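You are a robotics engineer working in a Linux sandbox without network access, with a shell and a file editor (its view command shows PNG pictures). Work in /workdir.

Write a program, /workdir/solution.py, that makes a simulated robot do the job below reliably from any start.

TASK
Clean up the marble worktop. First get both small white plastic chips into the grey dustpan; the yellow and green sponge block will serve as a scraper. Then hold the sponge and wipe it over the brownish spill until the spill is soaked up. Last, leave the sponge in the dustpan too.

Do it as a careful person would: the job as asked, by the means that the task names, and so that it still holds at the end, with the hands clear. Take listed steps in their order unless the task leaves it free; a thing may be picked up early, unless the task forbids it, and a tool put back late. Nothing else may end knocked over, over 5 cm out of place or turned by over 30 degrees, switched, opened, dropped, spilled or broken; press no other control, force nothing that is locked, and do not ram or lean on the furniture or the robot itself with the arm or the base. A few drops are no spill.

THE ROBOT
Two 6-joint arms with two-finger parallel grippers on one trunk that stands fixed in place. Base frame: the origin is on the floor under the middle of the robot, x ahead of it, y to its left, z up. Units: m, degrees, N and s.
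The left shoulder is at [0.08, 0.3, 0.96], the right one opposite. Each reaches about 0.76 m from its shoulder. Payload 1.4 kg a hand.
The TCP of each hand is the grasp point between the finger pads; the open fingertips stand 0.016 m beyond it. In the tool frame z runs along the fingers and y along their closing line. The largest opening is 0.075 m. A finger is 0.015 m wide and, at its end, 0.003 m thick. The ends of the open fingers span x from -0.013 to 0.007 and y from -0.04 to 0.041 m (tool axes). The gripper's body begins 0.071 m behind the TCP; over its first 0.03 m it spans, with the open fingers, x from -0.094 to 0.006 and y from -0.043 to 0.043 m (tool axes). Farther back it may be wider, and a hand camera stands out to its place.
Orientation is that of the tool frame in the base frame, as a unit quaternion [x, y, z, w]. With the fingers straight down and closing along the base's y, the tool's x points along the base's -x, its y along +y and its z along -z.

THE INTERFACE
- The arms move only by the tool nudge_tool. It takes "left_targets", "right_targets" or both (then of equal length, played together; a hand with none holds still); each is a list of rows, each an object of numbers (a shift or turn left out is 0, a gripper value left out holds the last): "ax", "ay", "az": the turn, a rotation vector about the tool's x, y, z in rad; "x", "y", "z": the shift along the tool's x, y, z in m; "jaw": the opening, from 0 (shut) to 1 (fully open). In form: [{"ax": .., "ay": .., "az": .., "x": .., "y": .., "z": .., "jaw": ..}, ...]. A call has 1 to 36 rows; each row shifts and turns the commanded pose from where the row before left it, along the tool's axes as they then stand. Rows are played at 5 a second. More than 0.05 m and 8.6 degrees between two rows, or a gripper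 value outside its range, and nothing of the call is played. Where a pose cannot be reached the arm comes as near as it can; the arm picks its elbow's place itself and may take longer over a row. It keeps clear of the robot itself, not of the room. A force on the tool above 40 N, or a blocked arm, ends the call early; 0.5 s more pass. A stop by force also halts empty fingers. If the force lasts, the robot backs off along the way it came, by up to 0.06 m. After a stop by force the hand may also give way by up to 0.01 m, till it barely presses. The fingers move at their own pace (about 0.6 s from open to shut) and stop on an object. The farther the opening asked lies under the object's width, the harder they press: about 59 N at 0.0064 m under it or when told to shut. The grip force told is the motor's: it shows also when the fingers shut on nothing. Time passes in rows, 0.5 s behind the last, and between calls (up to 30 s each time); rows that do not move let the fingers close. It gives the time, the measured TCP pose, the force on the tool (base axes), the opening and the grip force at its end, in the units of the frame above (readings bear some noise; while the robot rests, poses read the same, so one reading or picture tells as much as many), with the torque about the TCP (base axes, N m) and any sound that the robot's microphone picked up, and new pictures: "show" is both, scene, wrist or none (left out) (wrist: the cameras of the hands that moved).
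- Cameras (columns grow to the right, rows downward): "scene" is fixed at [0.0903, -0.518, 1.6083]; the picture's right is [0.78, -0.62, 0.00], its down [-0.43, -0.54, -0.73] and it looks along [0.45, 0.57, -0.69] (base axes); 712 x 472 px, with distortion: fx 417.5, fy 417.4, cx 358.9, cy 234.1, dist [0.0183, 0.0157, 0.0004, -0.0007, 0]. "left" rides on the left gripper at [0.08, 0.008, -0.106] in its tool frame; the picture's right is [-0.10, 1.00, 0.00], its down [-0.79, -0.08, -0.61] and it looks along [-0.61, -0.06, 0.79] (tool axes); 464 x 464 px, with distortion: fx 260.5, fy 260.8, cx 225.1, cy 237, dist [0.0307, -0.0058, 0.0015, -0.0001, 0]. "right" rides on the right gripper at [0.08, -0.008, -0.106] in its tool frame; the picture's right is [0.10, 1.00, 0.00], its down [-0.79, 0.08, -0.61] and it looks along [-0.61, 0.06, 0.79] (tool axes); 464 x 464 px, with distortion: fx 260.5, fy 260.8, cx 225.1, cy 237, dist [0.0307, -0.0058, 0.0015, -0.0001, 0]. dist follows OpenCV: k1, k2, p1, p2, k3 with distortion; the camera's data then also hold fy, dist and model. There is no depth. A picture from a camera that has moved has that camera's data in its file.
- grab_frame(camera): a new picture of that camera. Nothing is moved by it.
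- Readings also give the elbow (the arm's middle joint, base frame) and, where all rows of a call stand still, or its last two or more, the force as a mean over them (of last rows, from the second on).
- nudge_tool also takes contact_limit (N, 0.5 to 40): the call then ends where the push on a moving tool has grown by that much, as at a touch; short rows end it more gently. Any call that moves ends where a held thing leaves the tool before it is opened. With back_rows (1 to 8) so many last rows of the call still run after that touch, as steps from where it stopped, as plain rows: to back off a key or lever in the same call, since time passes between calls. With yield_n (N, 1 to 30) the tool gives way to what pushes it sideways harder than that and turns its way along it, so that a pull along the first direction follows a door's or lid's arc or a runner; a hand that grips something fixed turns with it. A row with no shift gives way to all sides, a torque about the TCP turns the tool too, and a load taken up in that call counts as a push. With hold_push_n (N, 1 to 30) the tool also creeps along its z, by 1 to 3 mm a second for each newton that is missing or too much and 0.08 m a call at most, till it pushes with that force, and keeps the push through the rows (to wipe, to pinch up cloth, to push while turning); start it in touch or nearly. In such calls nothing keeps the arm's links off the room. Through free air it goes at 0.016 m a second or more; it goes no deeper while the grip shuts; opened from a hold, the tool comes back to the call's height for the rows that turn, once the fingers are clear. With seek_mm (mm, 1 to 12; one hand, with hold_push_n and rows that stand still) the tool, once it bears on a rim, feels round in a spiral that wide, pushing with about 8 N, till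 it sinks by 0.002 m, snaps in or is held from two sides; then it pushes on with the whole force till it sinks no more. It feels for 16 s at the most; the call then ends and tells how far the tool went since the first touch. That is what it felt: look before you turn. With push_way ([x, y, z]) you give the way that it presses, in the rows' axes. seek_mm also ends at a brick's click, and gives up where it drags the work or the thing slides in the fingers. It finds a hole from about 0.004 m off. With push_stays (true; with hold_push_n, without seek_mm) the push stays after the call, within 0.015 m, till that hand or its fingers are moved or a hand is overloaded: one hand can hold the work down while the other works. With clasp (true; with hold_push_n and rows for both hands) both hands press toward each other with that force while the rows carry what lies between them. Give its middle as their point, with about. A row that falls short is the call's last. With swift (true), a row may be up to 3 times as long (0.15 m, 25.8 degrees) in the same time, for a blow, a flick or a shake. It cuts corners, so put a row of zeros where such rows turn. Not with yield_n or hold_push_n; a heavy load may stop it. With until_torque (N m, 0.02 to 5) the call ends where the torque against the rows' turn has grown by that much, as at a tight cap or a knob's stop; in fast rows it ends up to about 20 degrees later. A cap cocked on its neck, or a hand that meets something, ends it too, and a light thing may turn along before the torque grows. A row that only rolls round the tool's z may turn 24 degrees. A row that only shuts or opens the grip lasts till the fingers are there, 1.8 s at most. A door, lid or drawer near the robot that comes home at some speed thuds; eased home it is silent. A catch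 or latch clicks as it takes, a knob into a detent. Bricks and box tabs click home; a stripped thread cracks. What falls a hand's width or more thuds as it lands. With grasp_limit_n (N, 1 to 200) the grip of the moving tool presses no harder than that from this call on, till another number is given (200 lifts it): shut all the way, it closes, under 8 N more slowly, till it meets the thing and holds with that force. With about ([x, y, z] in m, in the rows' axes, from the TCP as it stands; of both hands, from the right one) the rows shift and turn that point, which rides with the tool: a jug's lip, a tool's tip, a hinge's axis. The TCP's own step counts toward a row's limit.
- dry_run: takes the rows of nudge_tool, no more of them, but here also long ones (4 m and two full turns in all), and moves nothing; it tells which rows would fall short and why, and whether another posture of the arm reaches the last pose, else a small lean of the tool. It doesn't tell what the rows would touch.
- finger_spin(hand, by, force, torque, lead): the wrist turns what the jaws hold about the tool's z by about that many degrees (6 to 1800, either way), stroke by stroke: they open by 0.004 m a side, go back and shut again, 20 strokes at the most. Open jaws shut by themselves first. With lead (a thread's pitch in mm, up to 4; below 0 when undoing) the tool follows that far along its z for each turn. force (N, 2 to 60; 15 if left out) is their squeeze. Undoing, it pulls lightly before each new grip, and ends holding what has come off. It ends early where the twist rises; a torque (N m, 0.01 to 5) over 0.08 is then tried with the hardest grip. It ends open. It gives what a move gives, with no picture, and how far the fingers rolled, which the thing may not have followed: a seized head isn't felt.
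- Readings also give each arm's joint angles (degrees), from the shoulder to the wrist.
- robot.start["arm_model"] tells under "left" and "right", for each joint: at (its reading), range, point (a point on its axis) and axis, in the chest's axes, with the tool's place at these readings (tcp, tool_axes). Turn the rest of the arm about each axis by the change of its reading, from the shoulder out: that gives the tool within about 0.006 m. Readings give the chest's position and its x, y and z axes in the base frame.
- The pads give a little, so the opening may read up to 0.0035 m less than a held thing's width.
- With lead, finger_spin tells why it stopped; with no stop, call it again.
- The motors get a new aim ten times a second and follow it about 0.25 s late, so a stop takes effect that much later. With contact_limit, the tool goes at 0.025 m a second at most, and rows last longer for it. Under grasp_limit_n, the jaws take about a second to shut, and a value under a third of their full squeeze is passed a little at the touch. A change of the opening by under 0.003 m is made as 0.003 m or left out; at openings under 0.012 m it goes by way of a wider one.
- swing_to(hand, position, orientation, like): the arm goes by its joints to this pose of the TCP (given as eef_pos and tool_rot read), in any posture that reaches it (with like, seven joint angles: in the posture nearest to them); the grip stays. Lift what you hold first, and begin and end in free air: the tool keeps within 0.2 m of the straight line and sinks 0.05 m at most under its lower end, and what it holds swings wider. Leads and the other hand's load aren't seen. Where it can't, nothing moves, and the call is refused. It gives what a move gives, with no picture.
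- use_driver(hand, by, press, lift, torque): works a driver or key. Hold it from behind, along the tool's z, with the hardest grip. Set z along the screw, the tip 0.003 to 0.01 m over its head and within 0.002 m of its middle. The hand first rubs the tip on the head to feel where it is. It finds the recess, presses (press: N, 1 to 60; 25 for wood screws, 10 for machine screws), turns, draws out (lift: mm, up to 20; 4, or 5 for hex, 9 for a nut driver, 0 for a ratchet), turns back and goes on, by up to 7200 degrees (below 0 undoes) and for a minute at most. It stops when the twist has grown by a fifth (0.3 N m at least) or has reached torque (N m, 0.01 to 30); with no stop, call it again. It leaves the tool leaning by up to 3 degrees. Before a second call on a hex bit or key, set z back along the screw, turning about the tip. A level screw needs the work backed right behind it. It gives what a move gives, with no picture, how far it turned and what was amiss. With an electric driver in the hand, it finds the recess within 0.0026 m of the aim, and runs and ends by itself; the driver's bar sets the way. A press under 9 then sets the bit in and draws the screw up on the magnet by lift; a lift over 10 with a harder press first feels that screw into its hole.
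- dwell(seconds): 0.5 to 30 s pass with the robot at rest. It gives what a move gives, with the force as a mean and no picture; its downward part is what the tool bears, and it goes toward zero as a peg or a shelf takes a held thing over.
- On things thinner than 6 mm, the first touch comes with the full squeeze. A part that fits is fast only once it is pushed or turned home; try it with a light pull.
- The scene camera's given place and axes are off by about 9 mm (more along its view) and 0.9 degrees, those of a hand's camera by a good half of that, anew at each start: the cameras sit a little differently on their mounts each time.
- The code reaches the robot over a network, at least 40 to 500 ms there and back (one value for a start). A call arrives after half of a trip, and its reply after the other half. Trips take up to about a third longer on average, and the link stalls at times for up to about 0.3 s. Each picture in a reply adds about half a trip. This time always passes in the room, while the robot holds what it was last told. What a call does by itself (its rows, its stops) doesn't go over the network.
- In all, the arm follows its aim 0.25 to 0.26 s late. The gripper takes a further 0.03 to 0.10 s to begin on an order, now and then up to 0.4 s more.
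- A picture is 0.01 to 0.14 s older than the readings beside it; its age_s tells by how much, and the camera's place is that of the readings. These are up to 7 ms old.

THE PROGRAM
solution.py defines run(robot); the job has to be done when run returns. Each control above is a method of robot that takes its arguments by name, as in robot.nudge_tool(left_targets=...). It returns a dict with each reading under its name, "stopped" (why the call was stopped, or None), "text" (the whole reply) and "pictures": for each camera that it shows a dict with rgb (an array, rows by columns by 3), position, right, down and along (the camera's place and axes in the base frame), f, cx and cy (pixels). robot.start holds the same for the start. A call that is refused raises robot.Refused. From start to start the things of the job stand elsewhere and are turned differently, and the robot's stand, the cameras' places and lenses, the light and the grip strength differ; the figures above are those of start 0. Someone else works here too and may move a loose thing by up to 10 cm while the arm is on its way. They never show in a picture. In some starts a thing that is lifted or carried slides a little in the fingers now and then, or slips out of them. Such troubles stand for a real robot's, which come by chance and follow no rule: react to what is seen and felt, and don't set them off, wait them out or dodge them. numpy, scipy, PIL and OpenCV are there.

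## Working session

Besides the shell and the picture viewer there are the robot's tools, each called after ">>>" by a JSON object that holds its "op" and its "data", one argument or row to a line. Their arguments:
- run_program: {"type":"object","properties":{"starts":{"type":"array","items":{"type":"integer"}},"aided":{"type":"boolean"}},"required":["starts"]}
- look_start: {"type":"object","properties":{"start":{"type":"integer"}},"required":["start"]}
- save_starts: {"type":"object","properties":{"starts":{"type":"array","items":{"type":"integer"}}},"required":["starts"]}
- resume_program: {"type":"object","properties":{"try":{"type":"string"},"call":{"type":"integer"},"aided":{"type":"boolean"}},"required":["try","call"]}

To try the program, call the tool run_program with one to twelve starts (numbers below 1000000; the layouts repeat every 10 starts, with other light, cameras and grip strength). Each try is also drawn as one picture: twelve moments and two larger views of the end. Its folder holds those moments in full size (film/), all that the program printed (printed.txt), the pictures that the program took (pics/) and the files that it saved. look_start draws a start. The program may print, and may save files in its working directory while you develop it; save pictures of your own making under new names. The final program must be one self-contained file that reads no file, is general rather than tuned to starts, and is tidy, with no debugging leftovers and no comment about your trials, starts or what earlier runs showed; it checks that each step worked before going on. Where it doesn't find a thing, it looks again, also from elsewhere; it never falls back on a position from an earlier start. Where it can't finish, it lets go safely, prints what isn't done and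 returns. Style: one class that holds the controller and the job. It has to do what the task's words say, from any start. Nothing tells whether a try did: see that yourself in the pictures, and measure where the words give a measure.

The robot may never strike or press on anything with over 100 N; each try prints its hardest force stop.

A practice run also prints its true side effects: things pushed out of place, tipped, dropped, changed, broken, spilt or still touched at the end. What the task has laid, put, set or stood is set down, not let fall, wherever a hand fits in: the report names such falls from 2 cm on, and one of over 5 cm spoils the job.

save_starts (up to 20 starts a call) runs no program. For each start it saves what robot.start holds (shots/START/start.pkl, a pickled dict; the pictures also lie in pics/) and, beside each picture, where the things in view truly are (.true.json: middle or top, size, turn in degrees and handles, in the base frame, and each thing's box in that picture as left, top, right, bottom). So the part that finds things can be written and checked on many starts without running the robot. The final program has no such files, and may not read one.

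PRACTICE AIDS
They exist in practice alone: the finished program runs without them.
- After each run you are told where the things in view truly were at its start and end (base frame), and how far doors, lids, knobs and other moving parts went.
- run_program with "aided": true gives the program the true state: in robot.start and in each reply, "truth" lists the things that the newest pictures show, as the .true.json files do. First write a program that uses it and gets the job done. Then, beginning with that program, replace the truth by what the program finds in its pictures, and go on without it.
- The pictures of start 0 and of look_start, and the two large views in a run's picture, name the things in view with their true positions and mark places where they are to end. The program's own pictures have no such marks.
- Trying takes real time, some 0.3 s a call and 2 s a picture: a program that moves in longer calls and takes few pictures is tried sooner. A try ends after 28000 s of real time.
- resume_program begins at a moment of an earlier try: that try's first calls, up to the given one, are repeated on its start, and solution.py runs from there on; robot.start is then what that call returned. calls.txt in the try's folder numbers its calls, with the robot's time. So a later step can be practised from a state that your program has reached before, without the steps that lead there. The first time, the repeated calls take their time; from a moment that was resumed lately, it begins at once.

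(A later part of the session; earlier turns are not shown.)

View /tmp/v.png

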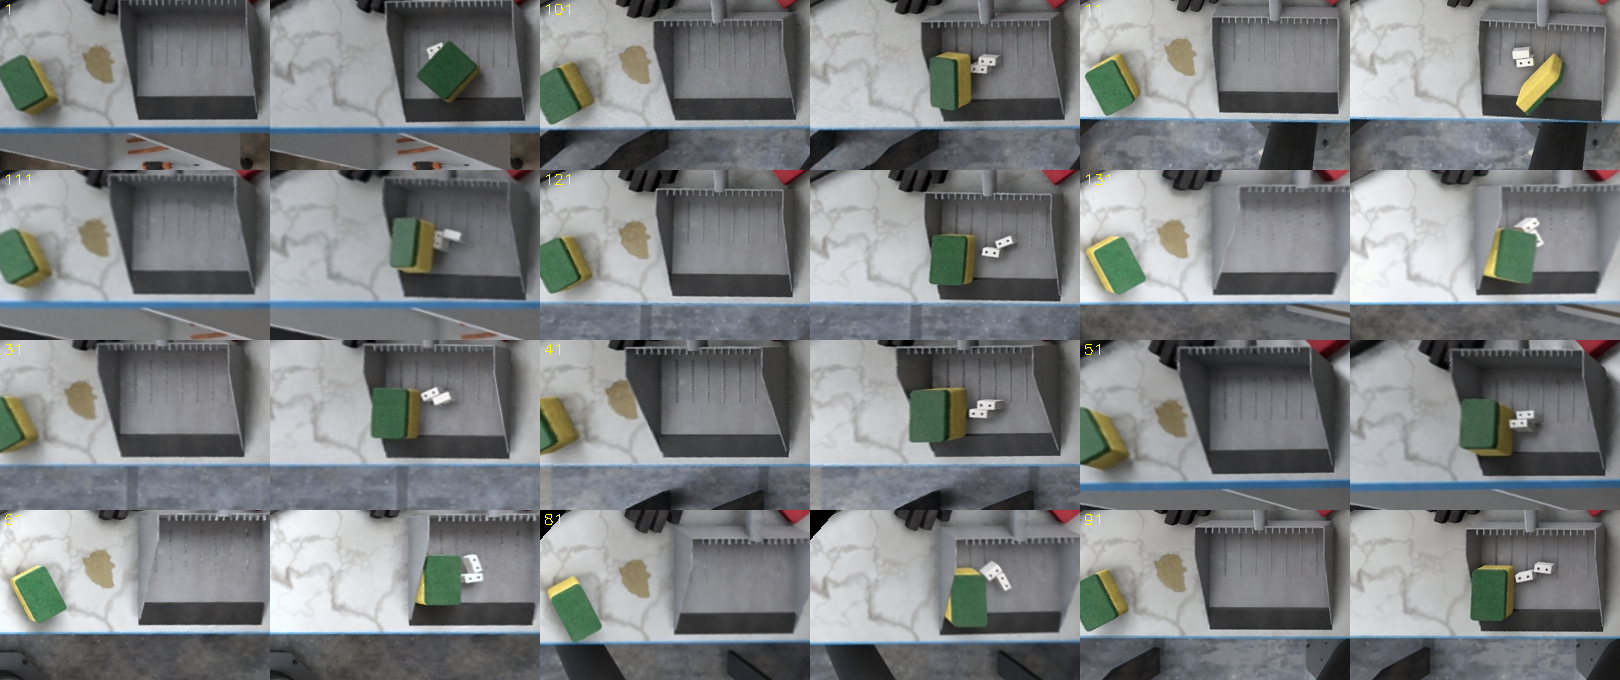

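```bash
cd /workdir/dev && wc -l p_*.py && grep -n "def " p_job.py
```

```text
  181 p_head.py
  836 p_job.py
  191 p_move.py
  221 p_see.py
 1429 total
3:    def picture(self, name):
12:    def views(self, hand, ys):
23:    def lookout(self, hand, places):
34:    def locate_edge(self):
42:    def locate_pan(self):
55:    def sponge_in(self, cam):
58:    def locate_sponge(self, hand):
66:    def sight_sponge(self, hand, known_yaw=None):
76:    def in_pan(self, places, depth=0.0):
81:    def pan_walls(self, pan=None):
87:    def chips_in(self, cam, known=(), before=None, least_score=0.13):
104:        def plausible(score, spot):
122:    def locate_chips(self):
136:    def spill_in(self, cam, before=None):
150:    def remember(self, name):
155:    def locate_spill(self):
164:    def align_hand_camera(self, hand):
177:    def align_hand(self, hand, sponge):
186:    def align_scene_camera(self, hand):
204:        def misses(error):
213:    def choose_hold(self, hand, holds):
226:    def hover(self, hand, holds):
249:    def nudge_sponge(self, hand):
269:    def turning_track(self, way):
276:    def toppling_track(self):
283:    def in_reach_of_pan(self, x, y):
286:    def take_sponge(self, hand, holds):
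300:    def squared(self, hand, x, y, azimuth, hold, height):
308:    def grip_sponge(self, hand, azimuth, hold):
331:    def holds_sponge(self, hand):
342:    def let_go(self, hand):
354:    def put_down(self, hand):
362:    def held(self, x, y, azimuth, lift):
366:    def carry(self, hand, pose):
373:    def still_holds(self, hand):
380:    def holds_for(self, hand, x, y, azimuth):
385:    def lay_sponge(self, hand, x, y, azimuth, floor=0.0):
396:    def place_sponge(self, hand, x, y, azimuth):
400:    def park_sponge(self):
404:    def pass_sponge(self, hand):
409:    def handover_spot(self, pan):
428:    def station(self, yaw):
436:    def scraping_station(self):
449:    def pan_grip(pan, depth, tilt, lift=0.0):
454:    def over_pan(self, hand, pan, grip):
463:    def plan_pan_leg(self, way, grips, blocked):
482:    def move_pan(self, goal):
514:    def lift_pan_along(self, hand, grip, way):
540:    def loose_chips(self, depth=0.05):
543:    def stroke(self, chip, way_out, way_in, slant, side, offset, depth):
551:        def inside(place):
554:        def onward(start, way, goal):
575:    def stroke_cost(self, track, poses, other, walls):
599:    def plan_stroke(self, hold):
624:    def has_strokes(self, pan, hold, spare):
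634:    def update_chips(self, known, before):
642:    def survey(self, known):
650:    def hold_pan(self):
658:    def push_along(self, poses):
676:    def scrape_once(self, chip, poses):
686:    def scrape_chips(self):
707:    def wipe_spill(self):
722:    def wipe(self, stain):
740:    def spot_in_pan(self):
754:    def get_ready(self):
770:    def turn_pan(self):
784:    def gather_chips(self):
799:    def stow_sponge(self):
810:    def work(self):
819:    def clear_hand(self, hand):
825:    def run(self):
835:def run(robot):
```

```bash
cd /workdir/dev && cat p_head.py
```

```text
"""Clean the worktop: scrape both chips into the dustpan, wipe up the spill, stow the sponge.

The dustpan opens toward the worktop's edge, so the hands first turn it to face the chips.
The sponge goes to the right hand by way of the worktop, and that hand scrapes the chips in.
The dustpan is put back; then the left hand wipes up the spill and lays the sponge in the pan.

Lengths are in metres and angles in degrees, in the base frame. A tool attitude is an azimuth
(the compass direction that the fingers point to) and a tilt (forward from straight down).
"""
from copy import copy
from itertools import product

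import cv2
import numpy as np
from numpy.linalg import norm
from scipy.optimize import least_squares
from scipy.spatial.transform import Rotation

TOP = 0.92                                   # height of the worktop
SPONGE = np.array([0.092, 0.063, 0.031])     # length, width, height
PAD = 0.008                                  # thickness of the sponge's green layer
CHIP = np.array([0.034, 0.016, 0.016])
PAN_HALF_DEPTH, PAN_HALF_WIDTH = 0.11, 0.122
PAN = 2 * np.array([PAN_HALF_DEPTH, PAN_HALF_WIDTH])
PAN_LIP, PAN_FLOOR, PAN_WALL, PAN_HANDLE = 0.041, 0.004, 0.046, 0.233
MAP_X, MAP_Y, CELL = (0.34, 0.90), (-0.60, 0.66), 0.002   # the top view's extent and cell size
UP = np.array([0.0, 0.0, 1.0])

HANDS = {"left": 1, "right": -1}             # with the sign of each one's side
SHOULDERS = {hand: np.array([0.06, 0.3 * side, TOP]) for hand, side in HANDS.items()}   # seen from above
JOINTS = [0, 1, 3, 4, 5, 6]                  # the readings of the six joints that move
JOINT_MARGINS = np.array([2, 2, 31, 7, 2, 2])  # kept from the joints' ends; most at the stretched elbow
ARM_RADIUS = 0.055
CAMERA = np.array([0.08, 0.0, -0.106])       # a hand camera and the open fingertips, in tool axes
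FINGERTIPS = np.array([[0.004, -0.039, 0.0155], [0.004, 0.039, 0.0155]])

CLEAR = TOP + 0.105                          # a TCP this high passes over the dustpan
GRIP_HEIGHT = 0.024                          # of the TCP above the sponge's foot
OVER_CHIPS, OVER_PAN = 0.052, 0.074          # how high the sponge's foot is carried to pass over these
DROOP = 0.005                                # how much lower the sponge hangs once it is lifted
ALOFT = TOP + 0.022                          # a sponge with its foot this high doesn't lie on anything
SPONGE_OPENING = 0.48                        # squeezed any narrower, the sponge rolls over between the fingers
SPONGE_SQUEEZE, SCRAPE_FORCE, WIPE_FORCE, HOLD_FORCE = 12, 2, 3, 12   # N
STROKE_SHAPES = list(product(range(40, 151, 10), (12, 24), (-45, 35),
                             (-0.09, -0.07, -0.045, -0.02, 0.005, 0.03), (-0.01, 0.006, 0.022)))
STROKE_DEPTHS = (0.12, 0.105, 0.09)          # how far behind the dustpan's lip a chip is left
OBLIQUE = (-42, 50)                          # the widest ways across the lip, from the dustpan's axis
LAST_STEPS = 3                               # a stroke's poses across the lip, and again beyond it
# Holds on the sponge, the best first: the hand's tilt, and how far the TCP lies behind the sponge's middle.
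HOLDS = [(36, 0.012), (42, 0.012), (30, 0.012), (22, 0.012), (12, 0.012), (45, 0.012), (45, 0.026)]
FAR_HOLDS = [(42, 0.012), (45, 0.012), (45, 0.026), (45, 0.037)]   # with more tilt the camera would scrape
# Pinches on the dustpan's wall, the best first: the depth from the lip, and the hand's tilt.
PAN_GRIPS = [(0.13, 36), (0.115, 38), (0.13, 43), (0.11, 44), (0.095, 45), (0.08, 45)]
SPARE_PAN_GRIPS = [(0.13, 22), (0.13, 8), (0.09, 25), (0.17, 40), (0.17, 22), (0.065, 45), (0.05, 45)]
PAN_LIFT = 0.03                              # how high the dustpan is carried
PAN_ROOM = 0.222                             # how far from the edge the turned dustpan may reach


def heading(angle):
    """Level unit vector of a compass direction."""
    angle = np.radians(angle)
    return np.stack([np.cos(angle), np.sin(angle), 0 * angle], -1)


def bearing(vector):
    return np.degrees(np.arctan2(vector[..., 1], vector[..., 0]))


def nearest_turn(angle, to, period=180):
    """The equivalent of an angle that lies nearest to another."""
    return (angle - to + period / 2) % period - period / 2 + to


def attitude(azimuth, tilt):
    return Rotation.from_euler("ZY", [azimuth, -tilt], degrees=True).as_matrix() @ np.diag([-1.0, 1.0, -1.0])


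def turn_between(start, end, axes=np.eye(3)):
    """The rotation vector from one attitude to another, in the first one's axes unless these are given."""
    return axes @ Rotation.from_matrix(start.T @ end).as_rotvec()


def placed(points, x, y, yaw):
    """Points of a thing's own frame in the base frame, for one pose or arrays of poses."""
    x, y, yaw = (np.asarray(v, float)[..., None] for v in (x, y, np.radians(yaw)))
    a, b, h = np.asarray(points, float).T
    return np.stack(np.broadcast_arrays(x + a * np.cos(yaw) - b * np.sin(yaw),
                                        y + a * np.sin(yaw) + b * np.cos(yaw), TOP + h), -1)


def relative(points, x, y, yaw):
    """The reverse of placed, on the level: how far points lie ahead of a pose and to its left."""
    x, y, yaw = (np.asarray(v, float)[..., None] for v in (x, y, np.radians(yaw)))
    dx, dy = np.asarray(points)[..., 0] - x, np.asarray(points)[..., 1] - y
    return dx * np.cos(yaw) + dy * np.sin(yaw), dy * np.cos(yaw) - dx * np.sin(yaw)


def gaps(points, x, y, yaw, size=SPONGE):
    """Distances of points from the outline of a sponge, or another box, at this pose or these poses."""
    ahead, left = np.abs(relative(np.reshape(points, (-1, 3)), x, y, yaw))
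    return np.hypot(np.maximum(ahead - size[0] / 2, 0), np.maximum(left - size[1] / 2, 0))


def holding(x, y, azimuth, hold, height):
    """The tool pose that holds the sponge's middle at x, y, with the TCP at a height over the worktop."""
    tilt, back = hold
    return placed([(-back, 0, height)], x, y, azimuth)[0], attitude(azimuth, tilt)


def rounded_box(length, width, low, high, radius=0.006):
    """Outline points of an upright box with rounded corners."""
    ring = [np.sign(heading(q + 45)) * [length / 2 - radius, width / 2 - radius, 0] + radius * heading(q + a)
            for q in (0, 90, 180, 270) for a in (0, 30, 60, 90)]
    return np.vstack([np.array(ring) + h * UP for h in (low, high)])


def project(cam, points):
    rel = np.asarray(points, float) - cam["position"]
    depth = np.maximum(rel @ cam["along"], 1e-3)
    x, y = rel @ cam["right"] / depth, rel @ cam["down"] / depth
    k1, k2, p1, p2, k3 = cam["dist"]
    r2 = np.minimum(x * x + y * y, 3.0)
    gain = 1 + r2 * (k1 + r2 * (k2 + r2 * k3))
    u = x * gain + 2 * p1 * x * y + p2 * (r2 + 2 * x * x)
    v = y * gain + p1 * (r2 + 2 * y * y) + 2 * p2 * x * y
    return np.stack([cam["f"] * u + cam["cx"], cam["fy"] * v + cam["cy"]], -1)


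def cast(cam, pixels, z):
    """Where the rays through these pixels meet a level plane."""
    matrix = np.array([[cam["f"], 0, cam["cx"]], [0, cam["fy"], cam["cy"]], [0, 0, 1]])
    flat = cv2.undistortPoints(np.asarray(pixels, float).reshape(-1, 1, 2), matrix, np.asarray(cam["dist"]))[:, 0]
    rays = flat[:, :1] * cam["right"] + flat[:, 1:] * cam["down"] + cam["along"]
    return cam["position"] + rays * (z - cam["position"][2]) / np.minimum(rays[:, 2:], -1e-3)


def sample(image, pixels):
    """Image values at fractional pixels of any array shape; NaN outside the image."""
    pixels = np.asarray(pixels, np.float32)
    flat = pixels.reshape(-1, 2)
    rows = np.resize(flat, (len(flat) // 1024 + 1, 1024, 2))
    values = cv2.remap(image, rows, None, cv2.INTER_LINEAR, borderValue=(np.nan,) * 4)
    return values.reshape(-1, *image.shape[2:])[:len(flat)].reshape(pixels.shape[:-1] + image.shape[2:])


def moved_camera(cam, shift, turn, pivot):
    """The camera after a turn (rotation vector, rad) about a point, and a shift."""
    rot = Rotation.from_rotvec(turn).as_matrix()
    axes = {name: rot @ cam[name] for name in ("right", "down", "along")}
    return {**cam, **axes, "position": pivot + rot @ (cam["position"] - pivot) + shift}


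def log_colours(cam):
    """The picture's log colours, without the cast that its nearly grey parts show."""
    colours = np.log(cam["rgb"].astype(np.float32) + 8)
    unclipped = colours[::4, ::4][cam["rgb"][::4, ::4].max(2) < 245]
    tints = unclipped - unclipped.mean(1, keepdims=True)
    return colours - np.median(tints[np.abs(tints).max(1) < 0.18], 0)


def fine_detail(rgb):
    """How much brighter than its surroundings each pixel is."""
    grey = cv2.GaussianBlur(cv2.cvtColor(np.ascontiguousarray(rgb), cv2.COLOR_RGB2GRAY), (0, 0), 0.8)
    return np.log((grey + 8.0) / (cv2.medianBlur(grey, 31) + 8.0))


def blobs(mask, least):
    """Masks of the connected patches with at least so many pixels, the largest first."""
    count, labels, stats, _ = cv2.connectedComponentsWithStats(mask.astype(np.uint8))
    order = sorted(range(1, count), key=lambda i: -stats[i, cv2.CC_STAT_AREA])
    return [labels == i for i in order if stats[i, cv2.CC_STAT_AREA] >= least]


def morph(mask, operation, size):
    disc = cv2.getStructuringElement(cv2.MORPH_ELLIPSE, (size, size))
    return cv2.morphologyEx(mask.astype(np.uint8), operation, disc) > 0


def around(mask, speck, width):
    """The surroundings of a mask, without its specks."""
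    return morph(morph(mask, cv2.MORPH_OPEN, speck), cv2.MORPH_DILATE, width)
```

```bash
cd /workdir/dev && sed -n 1,430p p_job.py
```

```text
    # ------------------------------------------------------------------ looking for things

    def picture(self, name):
        """A new picture, with the camera's place put right as far as that is known."""
        cam = self.robot.grab_frame(camera=name)["pictures"][name]
        if name == "scene":
            return moved_camera(cam, self.scene_error[:3], self.scene_error[3:], cam["position"])
        position, rotation = self.pose(name)
        sunk = self.sinks[name] * UP
        return moved_camera(cam, rotation @ self.mounts[name] - sunk, rotation @ self.leans[name], position + sunk)

    def views(self, hand, ys):
        """The scene camera's view and then, as long as more are asked for, a hand's from above these y."""
        yield self.picture("scene")
        for y in ys:
            spot = np.array([(self.edge or MAP_X[0] + 0.1) - 0.01, y, CLEAR + 0.06])
            azimuth = bearing(spot - SHOULDERS[hand]) / 2
            pose = self.first_in_reach(hand, [(spot, attitude(azimuth, tilt)) for tilt in (25, 35, 45)])
            if self.go(hand, pose, spot[2]):
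                self.leans[hand] = np.zeros(3)      # a lean holds only for the posture that it was measured in
                yield self.picture(hand)

    def lookout(self, hand, places):
        """Take the held sponge to where the arm hides the least of these places."""
        cam, side = self.robot.start["pictures"]["scene"], HANDS[hand]
        options = []
        for i, y in enumerate((0.45, 0.53, 0.61, 0.05)):
            pose = self.held(self.edge + 0.07, side * y, side * (y - 0.3) * 100, OVER_CHIPS if y > 0.3 else OVER_PAN)
            joints = self.solve(hand, pose)
            if joints is not None:
                options.append((self.hidden(cam, places, {hand: joints}).mean() + 0.01 * i, pose))
        return self.carry(hand, min(options, key=lambda option: option[0])[1])

    def locate_edge(self):
        for cam in self.views("left", (0.3, 0.1)):
            line = self.find_edge(cam)
            if line is not None:
                self.edge = float(np.polyval(line, 0.05))
                return
        raise RuntimeError("the worktop's edge can't be found")

    def locate_pan(self):
        for hand in HANDS:
            self.rest(hand)
        searches = [(np.array([self.edge + 0.13, 0, yaw]), (0.12, 0.3)) for yaw in (0, 70)]
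        searches = searches if self.pan is None else [(self.pan, 0.13), *searches]
        for cam in self.views("left", (0.2, 0.05)):
            for search in searches:
                pan = self.find_pan(cam, *search)
                if pan is not None:
                    self.pan = pan
                    return
        raise RuntimeError("the dustpan can't be found")

    def sponge_in(self, cam):
        return self.find_sponge(cam, np.array([self.edge + 0.12, 0.0, TOP]), (0.16, 0.7))

    def locate_sponge(self, hand):
        self.rest(hand)
        for cam in self.views(hand, HANDS[hand] * np.array([0.4, 0.2, 0.0, 0.55])):
            self.sponge = self.sponge_in(cam)
            if self.sponge:
                return
        raise RuntimeError("the sponge can't be found")

    def sight_sponge(self, hand, known_yaw=None):
        """Measure the sponge with a hand's camera. From high enough, that also tells how the hand sinks and leans."""
        position, rotation = self.pose(hand)
        high = position[2] > TOP + 0.058
        self.sponge = self.find_sponge(self.picture(hand), position, 0.2, pivot=position,
                                       play=0.02 if high else 0.003, known_yaw=known_yaw)
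        if high and self.sponge and self.sponge["whole"] and self.sponge["misfit"] < 0.005:
            self.align_hand(hand, self.sponge)
        return self.sponge

    def in_pan(self, places, depth=0.0):
        """Whether places lie in the dustpan, by at least this depth from its lip."""
        ahead, left = relative(places, *self.pan)
        return (depth - PAN_HALF_DEPTH < ahead) & (ahead < PAN_HALF_DEPTH) & (np.abs(left) < PAN_HALF_WIDTH)

    def pan_walls(self, pan=None):
        """Points along the top of the dustpan's walls and handle, where it is or at another pose."""
        points = self.pan_edges()[0]
        handle = np.linspace((PAN_HALF_DEPTH, 0, PAN_WALL), (PAN_HANDLE, 0, PAN_WALL + 0.015), 16)
        return placed(np.vstack([points[32:], handle]), *(self.pan if pan is None else pan))

    def chips_in(self, cam, known=(), before=None, least_score=0.13):
        """The two likeliest chips in a picture. Known ones are kept if they are hidden or no others show.

        With an earlier picture and the chips that it showed, marks in the marble are ruled out,
        and whatever else is new on the worktop counts too: a chip may have been set on its end.
        """
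        rims = project(cam, self.pan_walls())
        spots = self.chip_spots(cam, (self.edge - 0.04, -0.55), (self.edge + 0.27, self.pan[1] + 0.09))
        if before:
            marks = self.new_marks(cam, before["rgb"])
            likely = np.reshape([*marks, *(cast(cam, pixel, TOP)[0] for pixel in before["chips"])], (-1, 3))
            spots = [(score, spot) for score, spot in spots if score > 0.25
                     or gaps(spot, *self.pan, PAN) < 0.02 or norm(likely - spot, axis=1).min(initial=1) < 0.025]
            spots += [(0.23, mark) for mark in marks if 0.02 < mark[0] - self.edge < 0.25 and mark[1] > -0.45
                      and (np.ravel(relative(mark, *self.pan)) < -PAN / 2 - [0.012, 0.04]).any()
                      and not self.hidden(cam, mark, radius=1.6 * ARM_RADIUS)]

        def plausible(score, spot):
            gap, ahead = gaps(spot, *self.pan, PAN), relative(spot, *self.pan)[0]
            near_pan, comb = gap < 0.02, gap < 0.035 and ahead > 0.09
            possible = self.in_pan(spot) or (spot[0] > self.edge + 0.008 and spot[1] < self.pan[1])
            pixel, width = project(cam, spot + CHIP[2] * UP), cam["f"] * CHIP[1] / norm(spot - cam["position"])
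            crowded = norm(rims - pixel, axis=1).min() < 0.6 * width or (near_pan and ahead > 0.065)
            # The strip of marble between the dark lip and the worktop's edge looks much like a chip.
            strip = near_pan and spot[0] < self.edge + 0.03 and not self.in_pan(spot, 0.014)
            crowded = crowded or (strip and abs(self.pan[2]) < 30)
            needed = max(least_score, 0.32 if crowded else 0.27 if strip else 0.18 if near_pan else 0)
            return score > needed and possible and not comb and not self.hidden(cam, spot)

        chips = [chip for chip in known if self.hidden(cam, chip)]
        for score, spot in [spot for spot in spots if plausible(*spot)] + [(0.1, chip) for chip in known]:
            if all(norm(spot - chip) > (0.013 if score > 0.2 else 0.035) for chip in chips):
                chips.append(spot)
        return chips[:2]

    def locate_chips(self):
        """Look until two chips are seen, if need be with the right hand's camera too."""
        self.locate_pan()
        views = self.views("right", (-0.05, -0.22, -0.38, -0.5))
        self.chips = self.chips_in(next(views), before=self.before.get("turned"))
        for cam in views if len(self.chips) < 2 else ():
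            seen = self.chips_in(cam, least_score=0.3)
            apart = [min((norm(new - chip) for chip in self.chips), default=1) for new in seen]
            if len(seen) == 2 or min(apart, default=0) > 0.08:
                self.chips = (self.chips + [seen[i] for i in np.argsort(apart)[::-1]])[:2]
            if len(self.chips) == 2:
                break
        self.rest("right")

    def spill_in(self, cam, before=None):
        """The places on the open worktop that are stained brown; an earlier picture lets pale ones show too."""
        tint, grid = self.brownness(cam)
        stain = morph((tint > 0.15) & (tint < 0.45), cv2.MORPH_OPEN, 3)
        if before is not None:
            marble = self.brownness({**cam, "rgb": before["rgb"]})[0]
            marble[around((marble > 0.12) & (marble < 0.45), 5, 7)] = 0
            stain = (cv2.medianBlur((tint - marble).astype(np.float32), 5) > 0.06) & (tint < 0.45)
            stain &= norm(grid - self.spill.mean(0), axis=2) < 0.13
        stain &= (np.abs(grid[..., 0] - self.edge - 0.12) < 0.11) & ~self.in_pan(grid, -0.005)
        stain[stain] = ~self.hidden(cam, grid[stain])
        patches = blobs(stain, 20)
        return grid[np.any(patches[:1] if before is None else patches, 0)] if patches else np.empty((0, 3))

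    def remember(self, name):
        """Keep the scene's picture, and the pixels of the chips in it, for telling later what has changed."""
        cam = self.picture("scene")
        self.before[name] = {"rgb": cam["rgb"], "chips": [project(cam, chip) for chip in self.chips]}

    def locate_spill(self):
        for cam in self.views("left", (0.25, 0.1)):
            self.spill = self.spill_in(cam)
            if len(self.spill) > 100:
                return
        raise RuntimeError("the spill can't be found")

    # ------------------------------------------------------------------ camera corrections

    def align_hand_camera(self, hand):
        """Correct a hand camera's place by where it shows the fingertips."""
        for y in (0.3, 0.2, 0.4):
            if not self.go(hand, (np.array([self.edge - 0.02, y * HANDS[hand], CLEAR]), attitude(0, 16))):
                continue
            self.jaws(hand, 0.2)
            narrow = self.picture(hand)
            self.jaws(hand, 1.0)
            shift = self.fingertip_shift(self.picture(hand), narrow, self.pose(hand))
            if shift is not None:
                self.mounts[hand] += shift
                return

    def align_hand(self, hand, sponge):
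        """Correct how a hand sinks and leans by its view of the sponge, unless that lies aslant or hangs."""
        lean = self.leans[hand] + self.pose(hand)[1].T @ [*sponge["lean"], 0]
        if norm(lean) < 0.17 and sponge["at"][2] < ALOFT:
            on_pan = self.pan is not None and gaps(sponge["at"], *self.pan, PAN)[0] < 0.02
            sink = np.clip(self.sinks[hand] + sponge["at"][2] - TOP - on_pan * PAN_FLOOR, -0.008, 0.02)
            sponge.update(at=sponge["at"] - (sink - self.sinks[hand]) * UP, lean=np.zeros(2))
            self.leans[hand], self.sinks[hand] = lean, sink

    def align_scene_camera(self, hand):
        """Correct the scene camera by where a hand measures the sponge, if it lies still meanwhile."""
        for _ in range(3):
            before = self.sponge_in(self.picture("scene"))
            self.sponge = before or self.sponge
            measured = self.hover(hand, HOLDS)
            self.rest(hand)
            cam = self.picture("scene")
            after = self.sponge_in(cam)
            if not (measured and after):
                return
            if before and norm(before["at"] - after["at"]) < 0.005:
                break
        places = [np.r_[sponge["at"][:2], TOP + SPONGE[2]] for sponge in (after, self.sponge)]
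        self.sightings.append((project(cam, places[0]), places[1]))
        pixels, places = map(np.array, zip(*self.sightings))
        given = self.robot.start["pictures"]["scene"]

        def misses(error):
            view = moved_camera(given, error[:3], error[3:], given["position"])
            return np.r_[(project(view, places) - pixels).ravel() / 1.5, error / np.repeat([0.012, 0.016], 3)]

        self.scene_error = least_squares(misses, np.zeros(6), x_scale=0.01).x
        self.locate_edge()

    # ------------------------------------------------------------------ the sponge

    def choose_hold(self, hand, holds):
        """The azimuth and the hold with which a hand reaches the sponge, and its pose above; or None."""
        x, y, _ = self.sponge["at"]
        if self.sponge["standing"]:
            return None
        height = 0.052 + self.in_reach_of_pan(x, y) * 0.02
        nearer = nearest_turn(self.sponge["yaw"], bearing(self.sponge["at"] - SHOULDERS[hand]))
        for hold, azimuth in product(holds + FAR_HOLDS, (nearer, nearer - np.copysign(180, nearer))):
            low, high = (holding(x, y, azimuth, hold, h) for h in (GRIP_HEIGHT, height))
            if self.reaches(hand, [low, high]):
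                return azimuth, hold, self.above(hand, high, TOP + height + 0.023)
        return None

    def hover(self, hand, holds):
        """Bring the open hand over the sponge, wherever that has got to; gives the azimuth and the hold.

        Gives None if this hand has no hold on it and it lies on the other hand's side.
        """
        for _ in range(8):
            if not self.sponge:
                self.locate_sponge(hand)
            aim, planned = self.sponge["at"], self.choose_hold(hand, holds)
            if not planned and aim[1] * HANDS[hand] < 0:
                return None
            if not planned:
                self.nudge_sponge(hand)
                continue
            over = planned[2]
            if self.go(hand, (over[0] + 0.005 * UP, over[1])):
                self.settle(hand, over, 0.006, tries=1)
            if self.sight_sponge(hand) and norm((self.sponge["at"] - aim)[:2]) < 0.02:
                choice = self.choose_hold(hand, holds)
                if choice and abs(choice[0] - planned[0]) < 15:
                    return choice[:2]
        raise RuntimeError("the hand can't get over the sponge")

    def nudge_sponge(self, hand):
        """Look closely at a sponge that offers no hold; if that is so, topple it or turn it with the fingertips."""
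        way = bearing(self.sponge["at"] - SHOULDERS[hand])
        back, height = (0.05, 0.115) if self.sponge["standing"] else (0.025, 0.08)
        views = [holding(*self.sponge["at"][:2], way, (tilt, back), height) for tilt in (30, 38, 45)]
        self.go(hand, self.first_in_reach(hand, views))
        if not self.sight_sponge(hand) or self.choose_hold(hand, FAR_HOLDS):
            return
        track = self.toppling_track() if self.sponge["standing"] else self.turning_track(way)
        choices = [[(place, attitude(way, tilt)) for place in track] for tilt in (30, 38, 45)]
        poses = next((poses for poses in choices if self.reaches(hand, poses)), None)
        if poses is None:
            raise RuntimeError("the sponge is out of reach")
        self.jaws(hand, 0.1)
        if self.go(hand, (track[0] + 0.03 * UP, poses[0][1])) and self.settle(hand, poses[0], 0.004):
            self.follow(hand, poses[1:], 0.008)
        self.rise(hand, CLEAR)
        self.jaws(hand, 1.0)
        self.sponge = None

    def turning_track(self, way):
        """A push that swings the sponge toward a direction: at its near end, or close to the edge at its far end."""
        middle, yaw = self.sponge["at"], nearest_turn(self.sponge["yaw"], way)
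        sense, end = np.sign(yaw - way), 1 if middle[0] < self.edge + 0.1 else -1
        pivot = middle - 0.04 * end * heading(yaw)
        return placed([(0.062 * end, 0.056 * end * sense, 0.027)], *pivot[:2], yaw - sense * np.arange(0, 56, 11))[:, 0]

    def toppling_track(self):
        """A push at the top of a standing sponge that lays it green face up."""
        track = placed([(0, 0.04, 0.06), (0, -0.025, 0.06), (0, -0.05, 0)], *self.sponge["at"][:2], self.sponge["yaw"])
        if track[-1, 0] < self.edge + 0.015:
            raise RuntimeError("the sponge stands on its side, too near the edge to be toppled")
        return track[:2]

    def in_reach_of_pan(self, x, y):
        return self.pan is not None and bool(norm(self.pan_walls()[:, :2] - [x, y], axis=1).min() < 0.06)

    def take_sponge(self, hand, holds):
        """Pick the sponge up. If it lies too far on the other side, the other hand brings it nearer."""
        for _ in range(6):
            choice = self.hover(hand, holds)
            if not choice:
                self.leeway[hand] += 0.012 * heading(bearing(self.sponge["at"] - SHOULDERS[hand]))
                self.rest(hand)
                self.pass_sponge("left" if hand == "right" else "right")
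            elif self.grip_sponge(hand, *choice):
                return
            else:
                self.put_down(hand)
        raise RuntimeError("the sponge can't be gripped")

    def squared(self, hand, x, y, azimuth, hold, height):
        """A pose for gripping the sponge, rolled square to it as far as the reach allows."""
        position, rotation = holding(x, y, azimuth, hold, height)
        lean = rotation @ self.leans[hand] + [*self.sponge["lean"], 0]
        roll = np.clip(lean @ heading(azimuth), -0.25, 0.25) * heading(azimuth)
        poses = [(position, cv2.Rodrigues(-share * roll)[0] @ rotation) for share in (1, 0.5, 0)]
        return self.first_in_reach(hand, poses)

    def grip_sponge(self, hand, azimuth, hold):
        """Grip the sponge across its width and lift it. The fingers clear it by little, so the camera guides them."""
        for _ in range(4):
            (x, y, foot), azimuth = self.sponge["at"], nearest_turn(self.sponge["yaw"], azimuth)
            foot = np.clip(foot - TOP, -0.003, 0.008)
            over = self.squared(hand, x, y, azimuth, hold, foot + SPONGE[2] + 0.02)
            self.settle(hand, over, 0.003)
            if not self.sight_sponge(hand, azimuth) or self.sponge["standing"]:
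                return False
            (x, y, _), (position, rotation) = self.sponge["at"], self.pose(hand)
            ahead, left = relative(position, x, y, azimuth)
            skew = nearest_turn(self.sponge["yaw"] - bearing(rotation[:, 1]) - 90, 0)
            if abs(skew) > 20 or abs(left) > 0.025:
                return False
            if abs(left) < 0.002 and abs(ahead + hold[1]) < 0.008 and abs(skew) < 4:
                self.settle(hand, (holding(x, y, azimuth, hold, foot + GRIP_HEIGHT)[0], over[1]), 0.003, 0.008, 5)
                self.jaws(hand, SPONGE_OPENING, SPONGE_SQUEEZE)
                position, rotation = self.pose(hand)
                self.grip = {"hand": hand, "hold": hold, "height": position[2] - TOP - foot + DROOP}
                self.follow(hand, [(position + 0.035 * UP, rotation)], 0.012)
                return self.holds_sponge(hand)
        return False

    def holds_sponge(self, hand):
        """Whether the sponge sits between the fingers as it was gripped, with its green face up."""
        if self.grip is None or not self.squeezes_sponge(hand):
            return False
        for pad, outline in self.sponge_masks(self.picture(hand)):
            first = self.grip.setdefault("outline", outline)
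            lower, aside = np.argwhere(pad).mean(0) - np.argwhere(outline).mean(0)
            return (outline.sum() > 4000 and abs(aside) < 0.7 * lower
                    and (outline & first).sum() > 0.7 * (outline | first).sum())
        return False

    def let_go(self, hand):
        """Open the hand, lift it off and look at the sponge. If that clings to a finger, it is set down anew."""
        self.grip = None
        for last in (False, False, True):
            self.jaws(hand, 1.0)
            self.rise(hand, TOP + 0.075)
            if not self.sight_sponge(hand) or self.sponge["at"][2] < ALOFT or last:
                return
            position, rotation = self.pose(hand)
            self.settle(hand, (position - (self.sponge["at"][2] - TOP + 0.008) * UP, rotation), 0.006, 0.01, 2)
            self.jaws(hand, SPONGE_OPENING, SPONGE_SQUEEZE)

    def put_down(self, hand):
        """Set the sponge down right under the hand, if it is still in it, and let go."""
        position, rotation = self.pose(hand)
        if self.grip and self.grip["hand"] == hand and self.squeezes_sponge(hand):
            low = np.r_[position[:2], TOP + self.grip["height"] - 0.003]
            self.follow(hand, [(low, rotation)], 0.01)
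        self.let_go(hand)

    def held(self, x, y, azimuth, lift):
        """The tool pose that has the held sponge at x, y with its foot this far over the worktop."""
        return holding(x, y, azimuth, self.grip["hold"], self.grip["height"] + lift)

    def carry(self, hand, pose):
        """Carry the sponge to a pose, low unless the dustpan is in the way. False if it slipped."""
        way = np.linspace(self.pose(hand)[0], pose[0], 12)
        passes_pan = self.pan is not None and any(self.in_reach_of_pan(x, y) for x, y, _ in way)
        self.go(hand, pose, TOP + self.grip["height"] + (OVER_PAN if passes_pan else OVER_CHIPS))
        return self.still_holds(hand)

    def still_holds(self, hand):
        """Check the grip. A sponge that has slid is set down for a new grip, a lost one is looked for."""
        if self.holds_sponge(hand):
            return True
        self.put_down(hand)
        return False

    def holds_for(self, hand, x, y, azimuth):
        """The holds with which a hand can bring the sponge to a spot, or else the one that reaches the farthest."""
        return [hold for hold in HOLDS if self.reaches(
            hand, [holding(x, y, azimuth, hold, height) for height in (GRIP_HEIGHT, 0.06)])] or FAR_HOLDS[-1:]

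    def lay_sponge(self, hand, x, y, azimuth, floor=0.0):
        """Make one attempt at bringing the sponge to a spot; True if it then lies there."""
        if not self.grip:
            self.take_sponge(hand, self.holds_for(hand, x, y, azimuth))
        if not self.carry(hand, self.held(x, y, azimuth, 0.025)):
            return False
        self.settle(hand, self.held(x, y, azimuth, floor + 0.008), 0.004)
        self.follow(hand, [self.held(x, y, azimuth, floor - 0.005)], 0.006)
        self.let_go(hand)
        return bool(self.sponge) and not self.sponge["standing"] and norm(self.sponge["at"][:2] - [x, y]) < 0.025

    def place_sponge(self, hand, x, y, azimuth):
        if not any(self.lay_sponge(hand, x, y, azimuth) for _ in range(5)):
            raise RuntimeError("the sponge can't be set down where it belongs")

    def park_sponge(self):
        """Lay the sponge on the left, clear of the turning dustpan."""
        self.place_sponge("left", self.edge + 0.07, 0.45, 10)

    def pass_sponge(self, hand):
        """Lay the sponge down for the other hand."""
        self.place_sponge(hand, *self.handover_spot(self.pan))
        self.rest(hand)

    def handover_spot(self, pan):
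        """A free spot before the dustpan's mouth that both hands reach. It may overlap the lip if it has to."""
        xs, ys = self.edge + np.arange(0.03, 0.14, 0.01), np.arange(-0.17, 0.05, 0.005)
        spots = np.array(list(product(xs, ys, (-30, -15, 0))))
        inside = relative(spots, *pan)[0] + PAN_HALF_DEPTH
        room = gaps(self.chips, *spots.T).min(1, initial=1) - CHIP[0] / 2
        costs = 30 * np.maximum(0.02 - room, 0) + 3 * np.maximum(inside + 0.05, 0) + 20 * np.maximum(inside + 0.01, 0)
        costs += 15 * np.maximum(0.012 - gaps(self.pan_walls(pan), *spots.T).min(1), 0)
        costs += 2 * np.abs(spots[:, 0] - self.edge - 0.05) - spots[:, 1] + 0.001 * np.abs(spots[:, 2] + 15)
        costs += 10 * np.maximum(norm(spots[:, :2] - SHOULDERS["left"][:2], axis=1) - 0.595, 0)
        for spot in spots[np.argsort(costs)]:
            if all(self.reaches(hand, [holding(*place, hold, height) for height in (0.06, GRIP_HEIGHT)])
                   for hand, hold in (("left", HOLDS[-1]), ("right", FAR_HOLDS[0]))
                   for place in (spot + self.leeway[hand], spot)):
                return spot
        raise RuntimeError("there is no room to pass the sponge from hand to hand")

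    # ------------------------------------------------------------------ the dustpan

    def station(self, yaw):
        """The dustpan's place at a yaw: off the chips and off the spill, which it would smear, and else far left."""
        x = self.edge + PAN_ROOM - np.abs(heading(yaw)[:2]) @ PAN / 2
```

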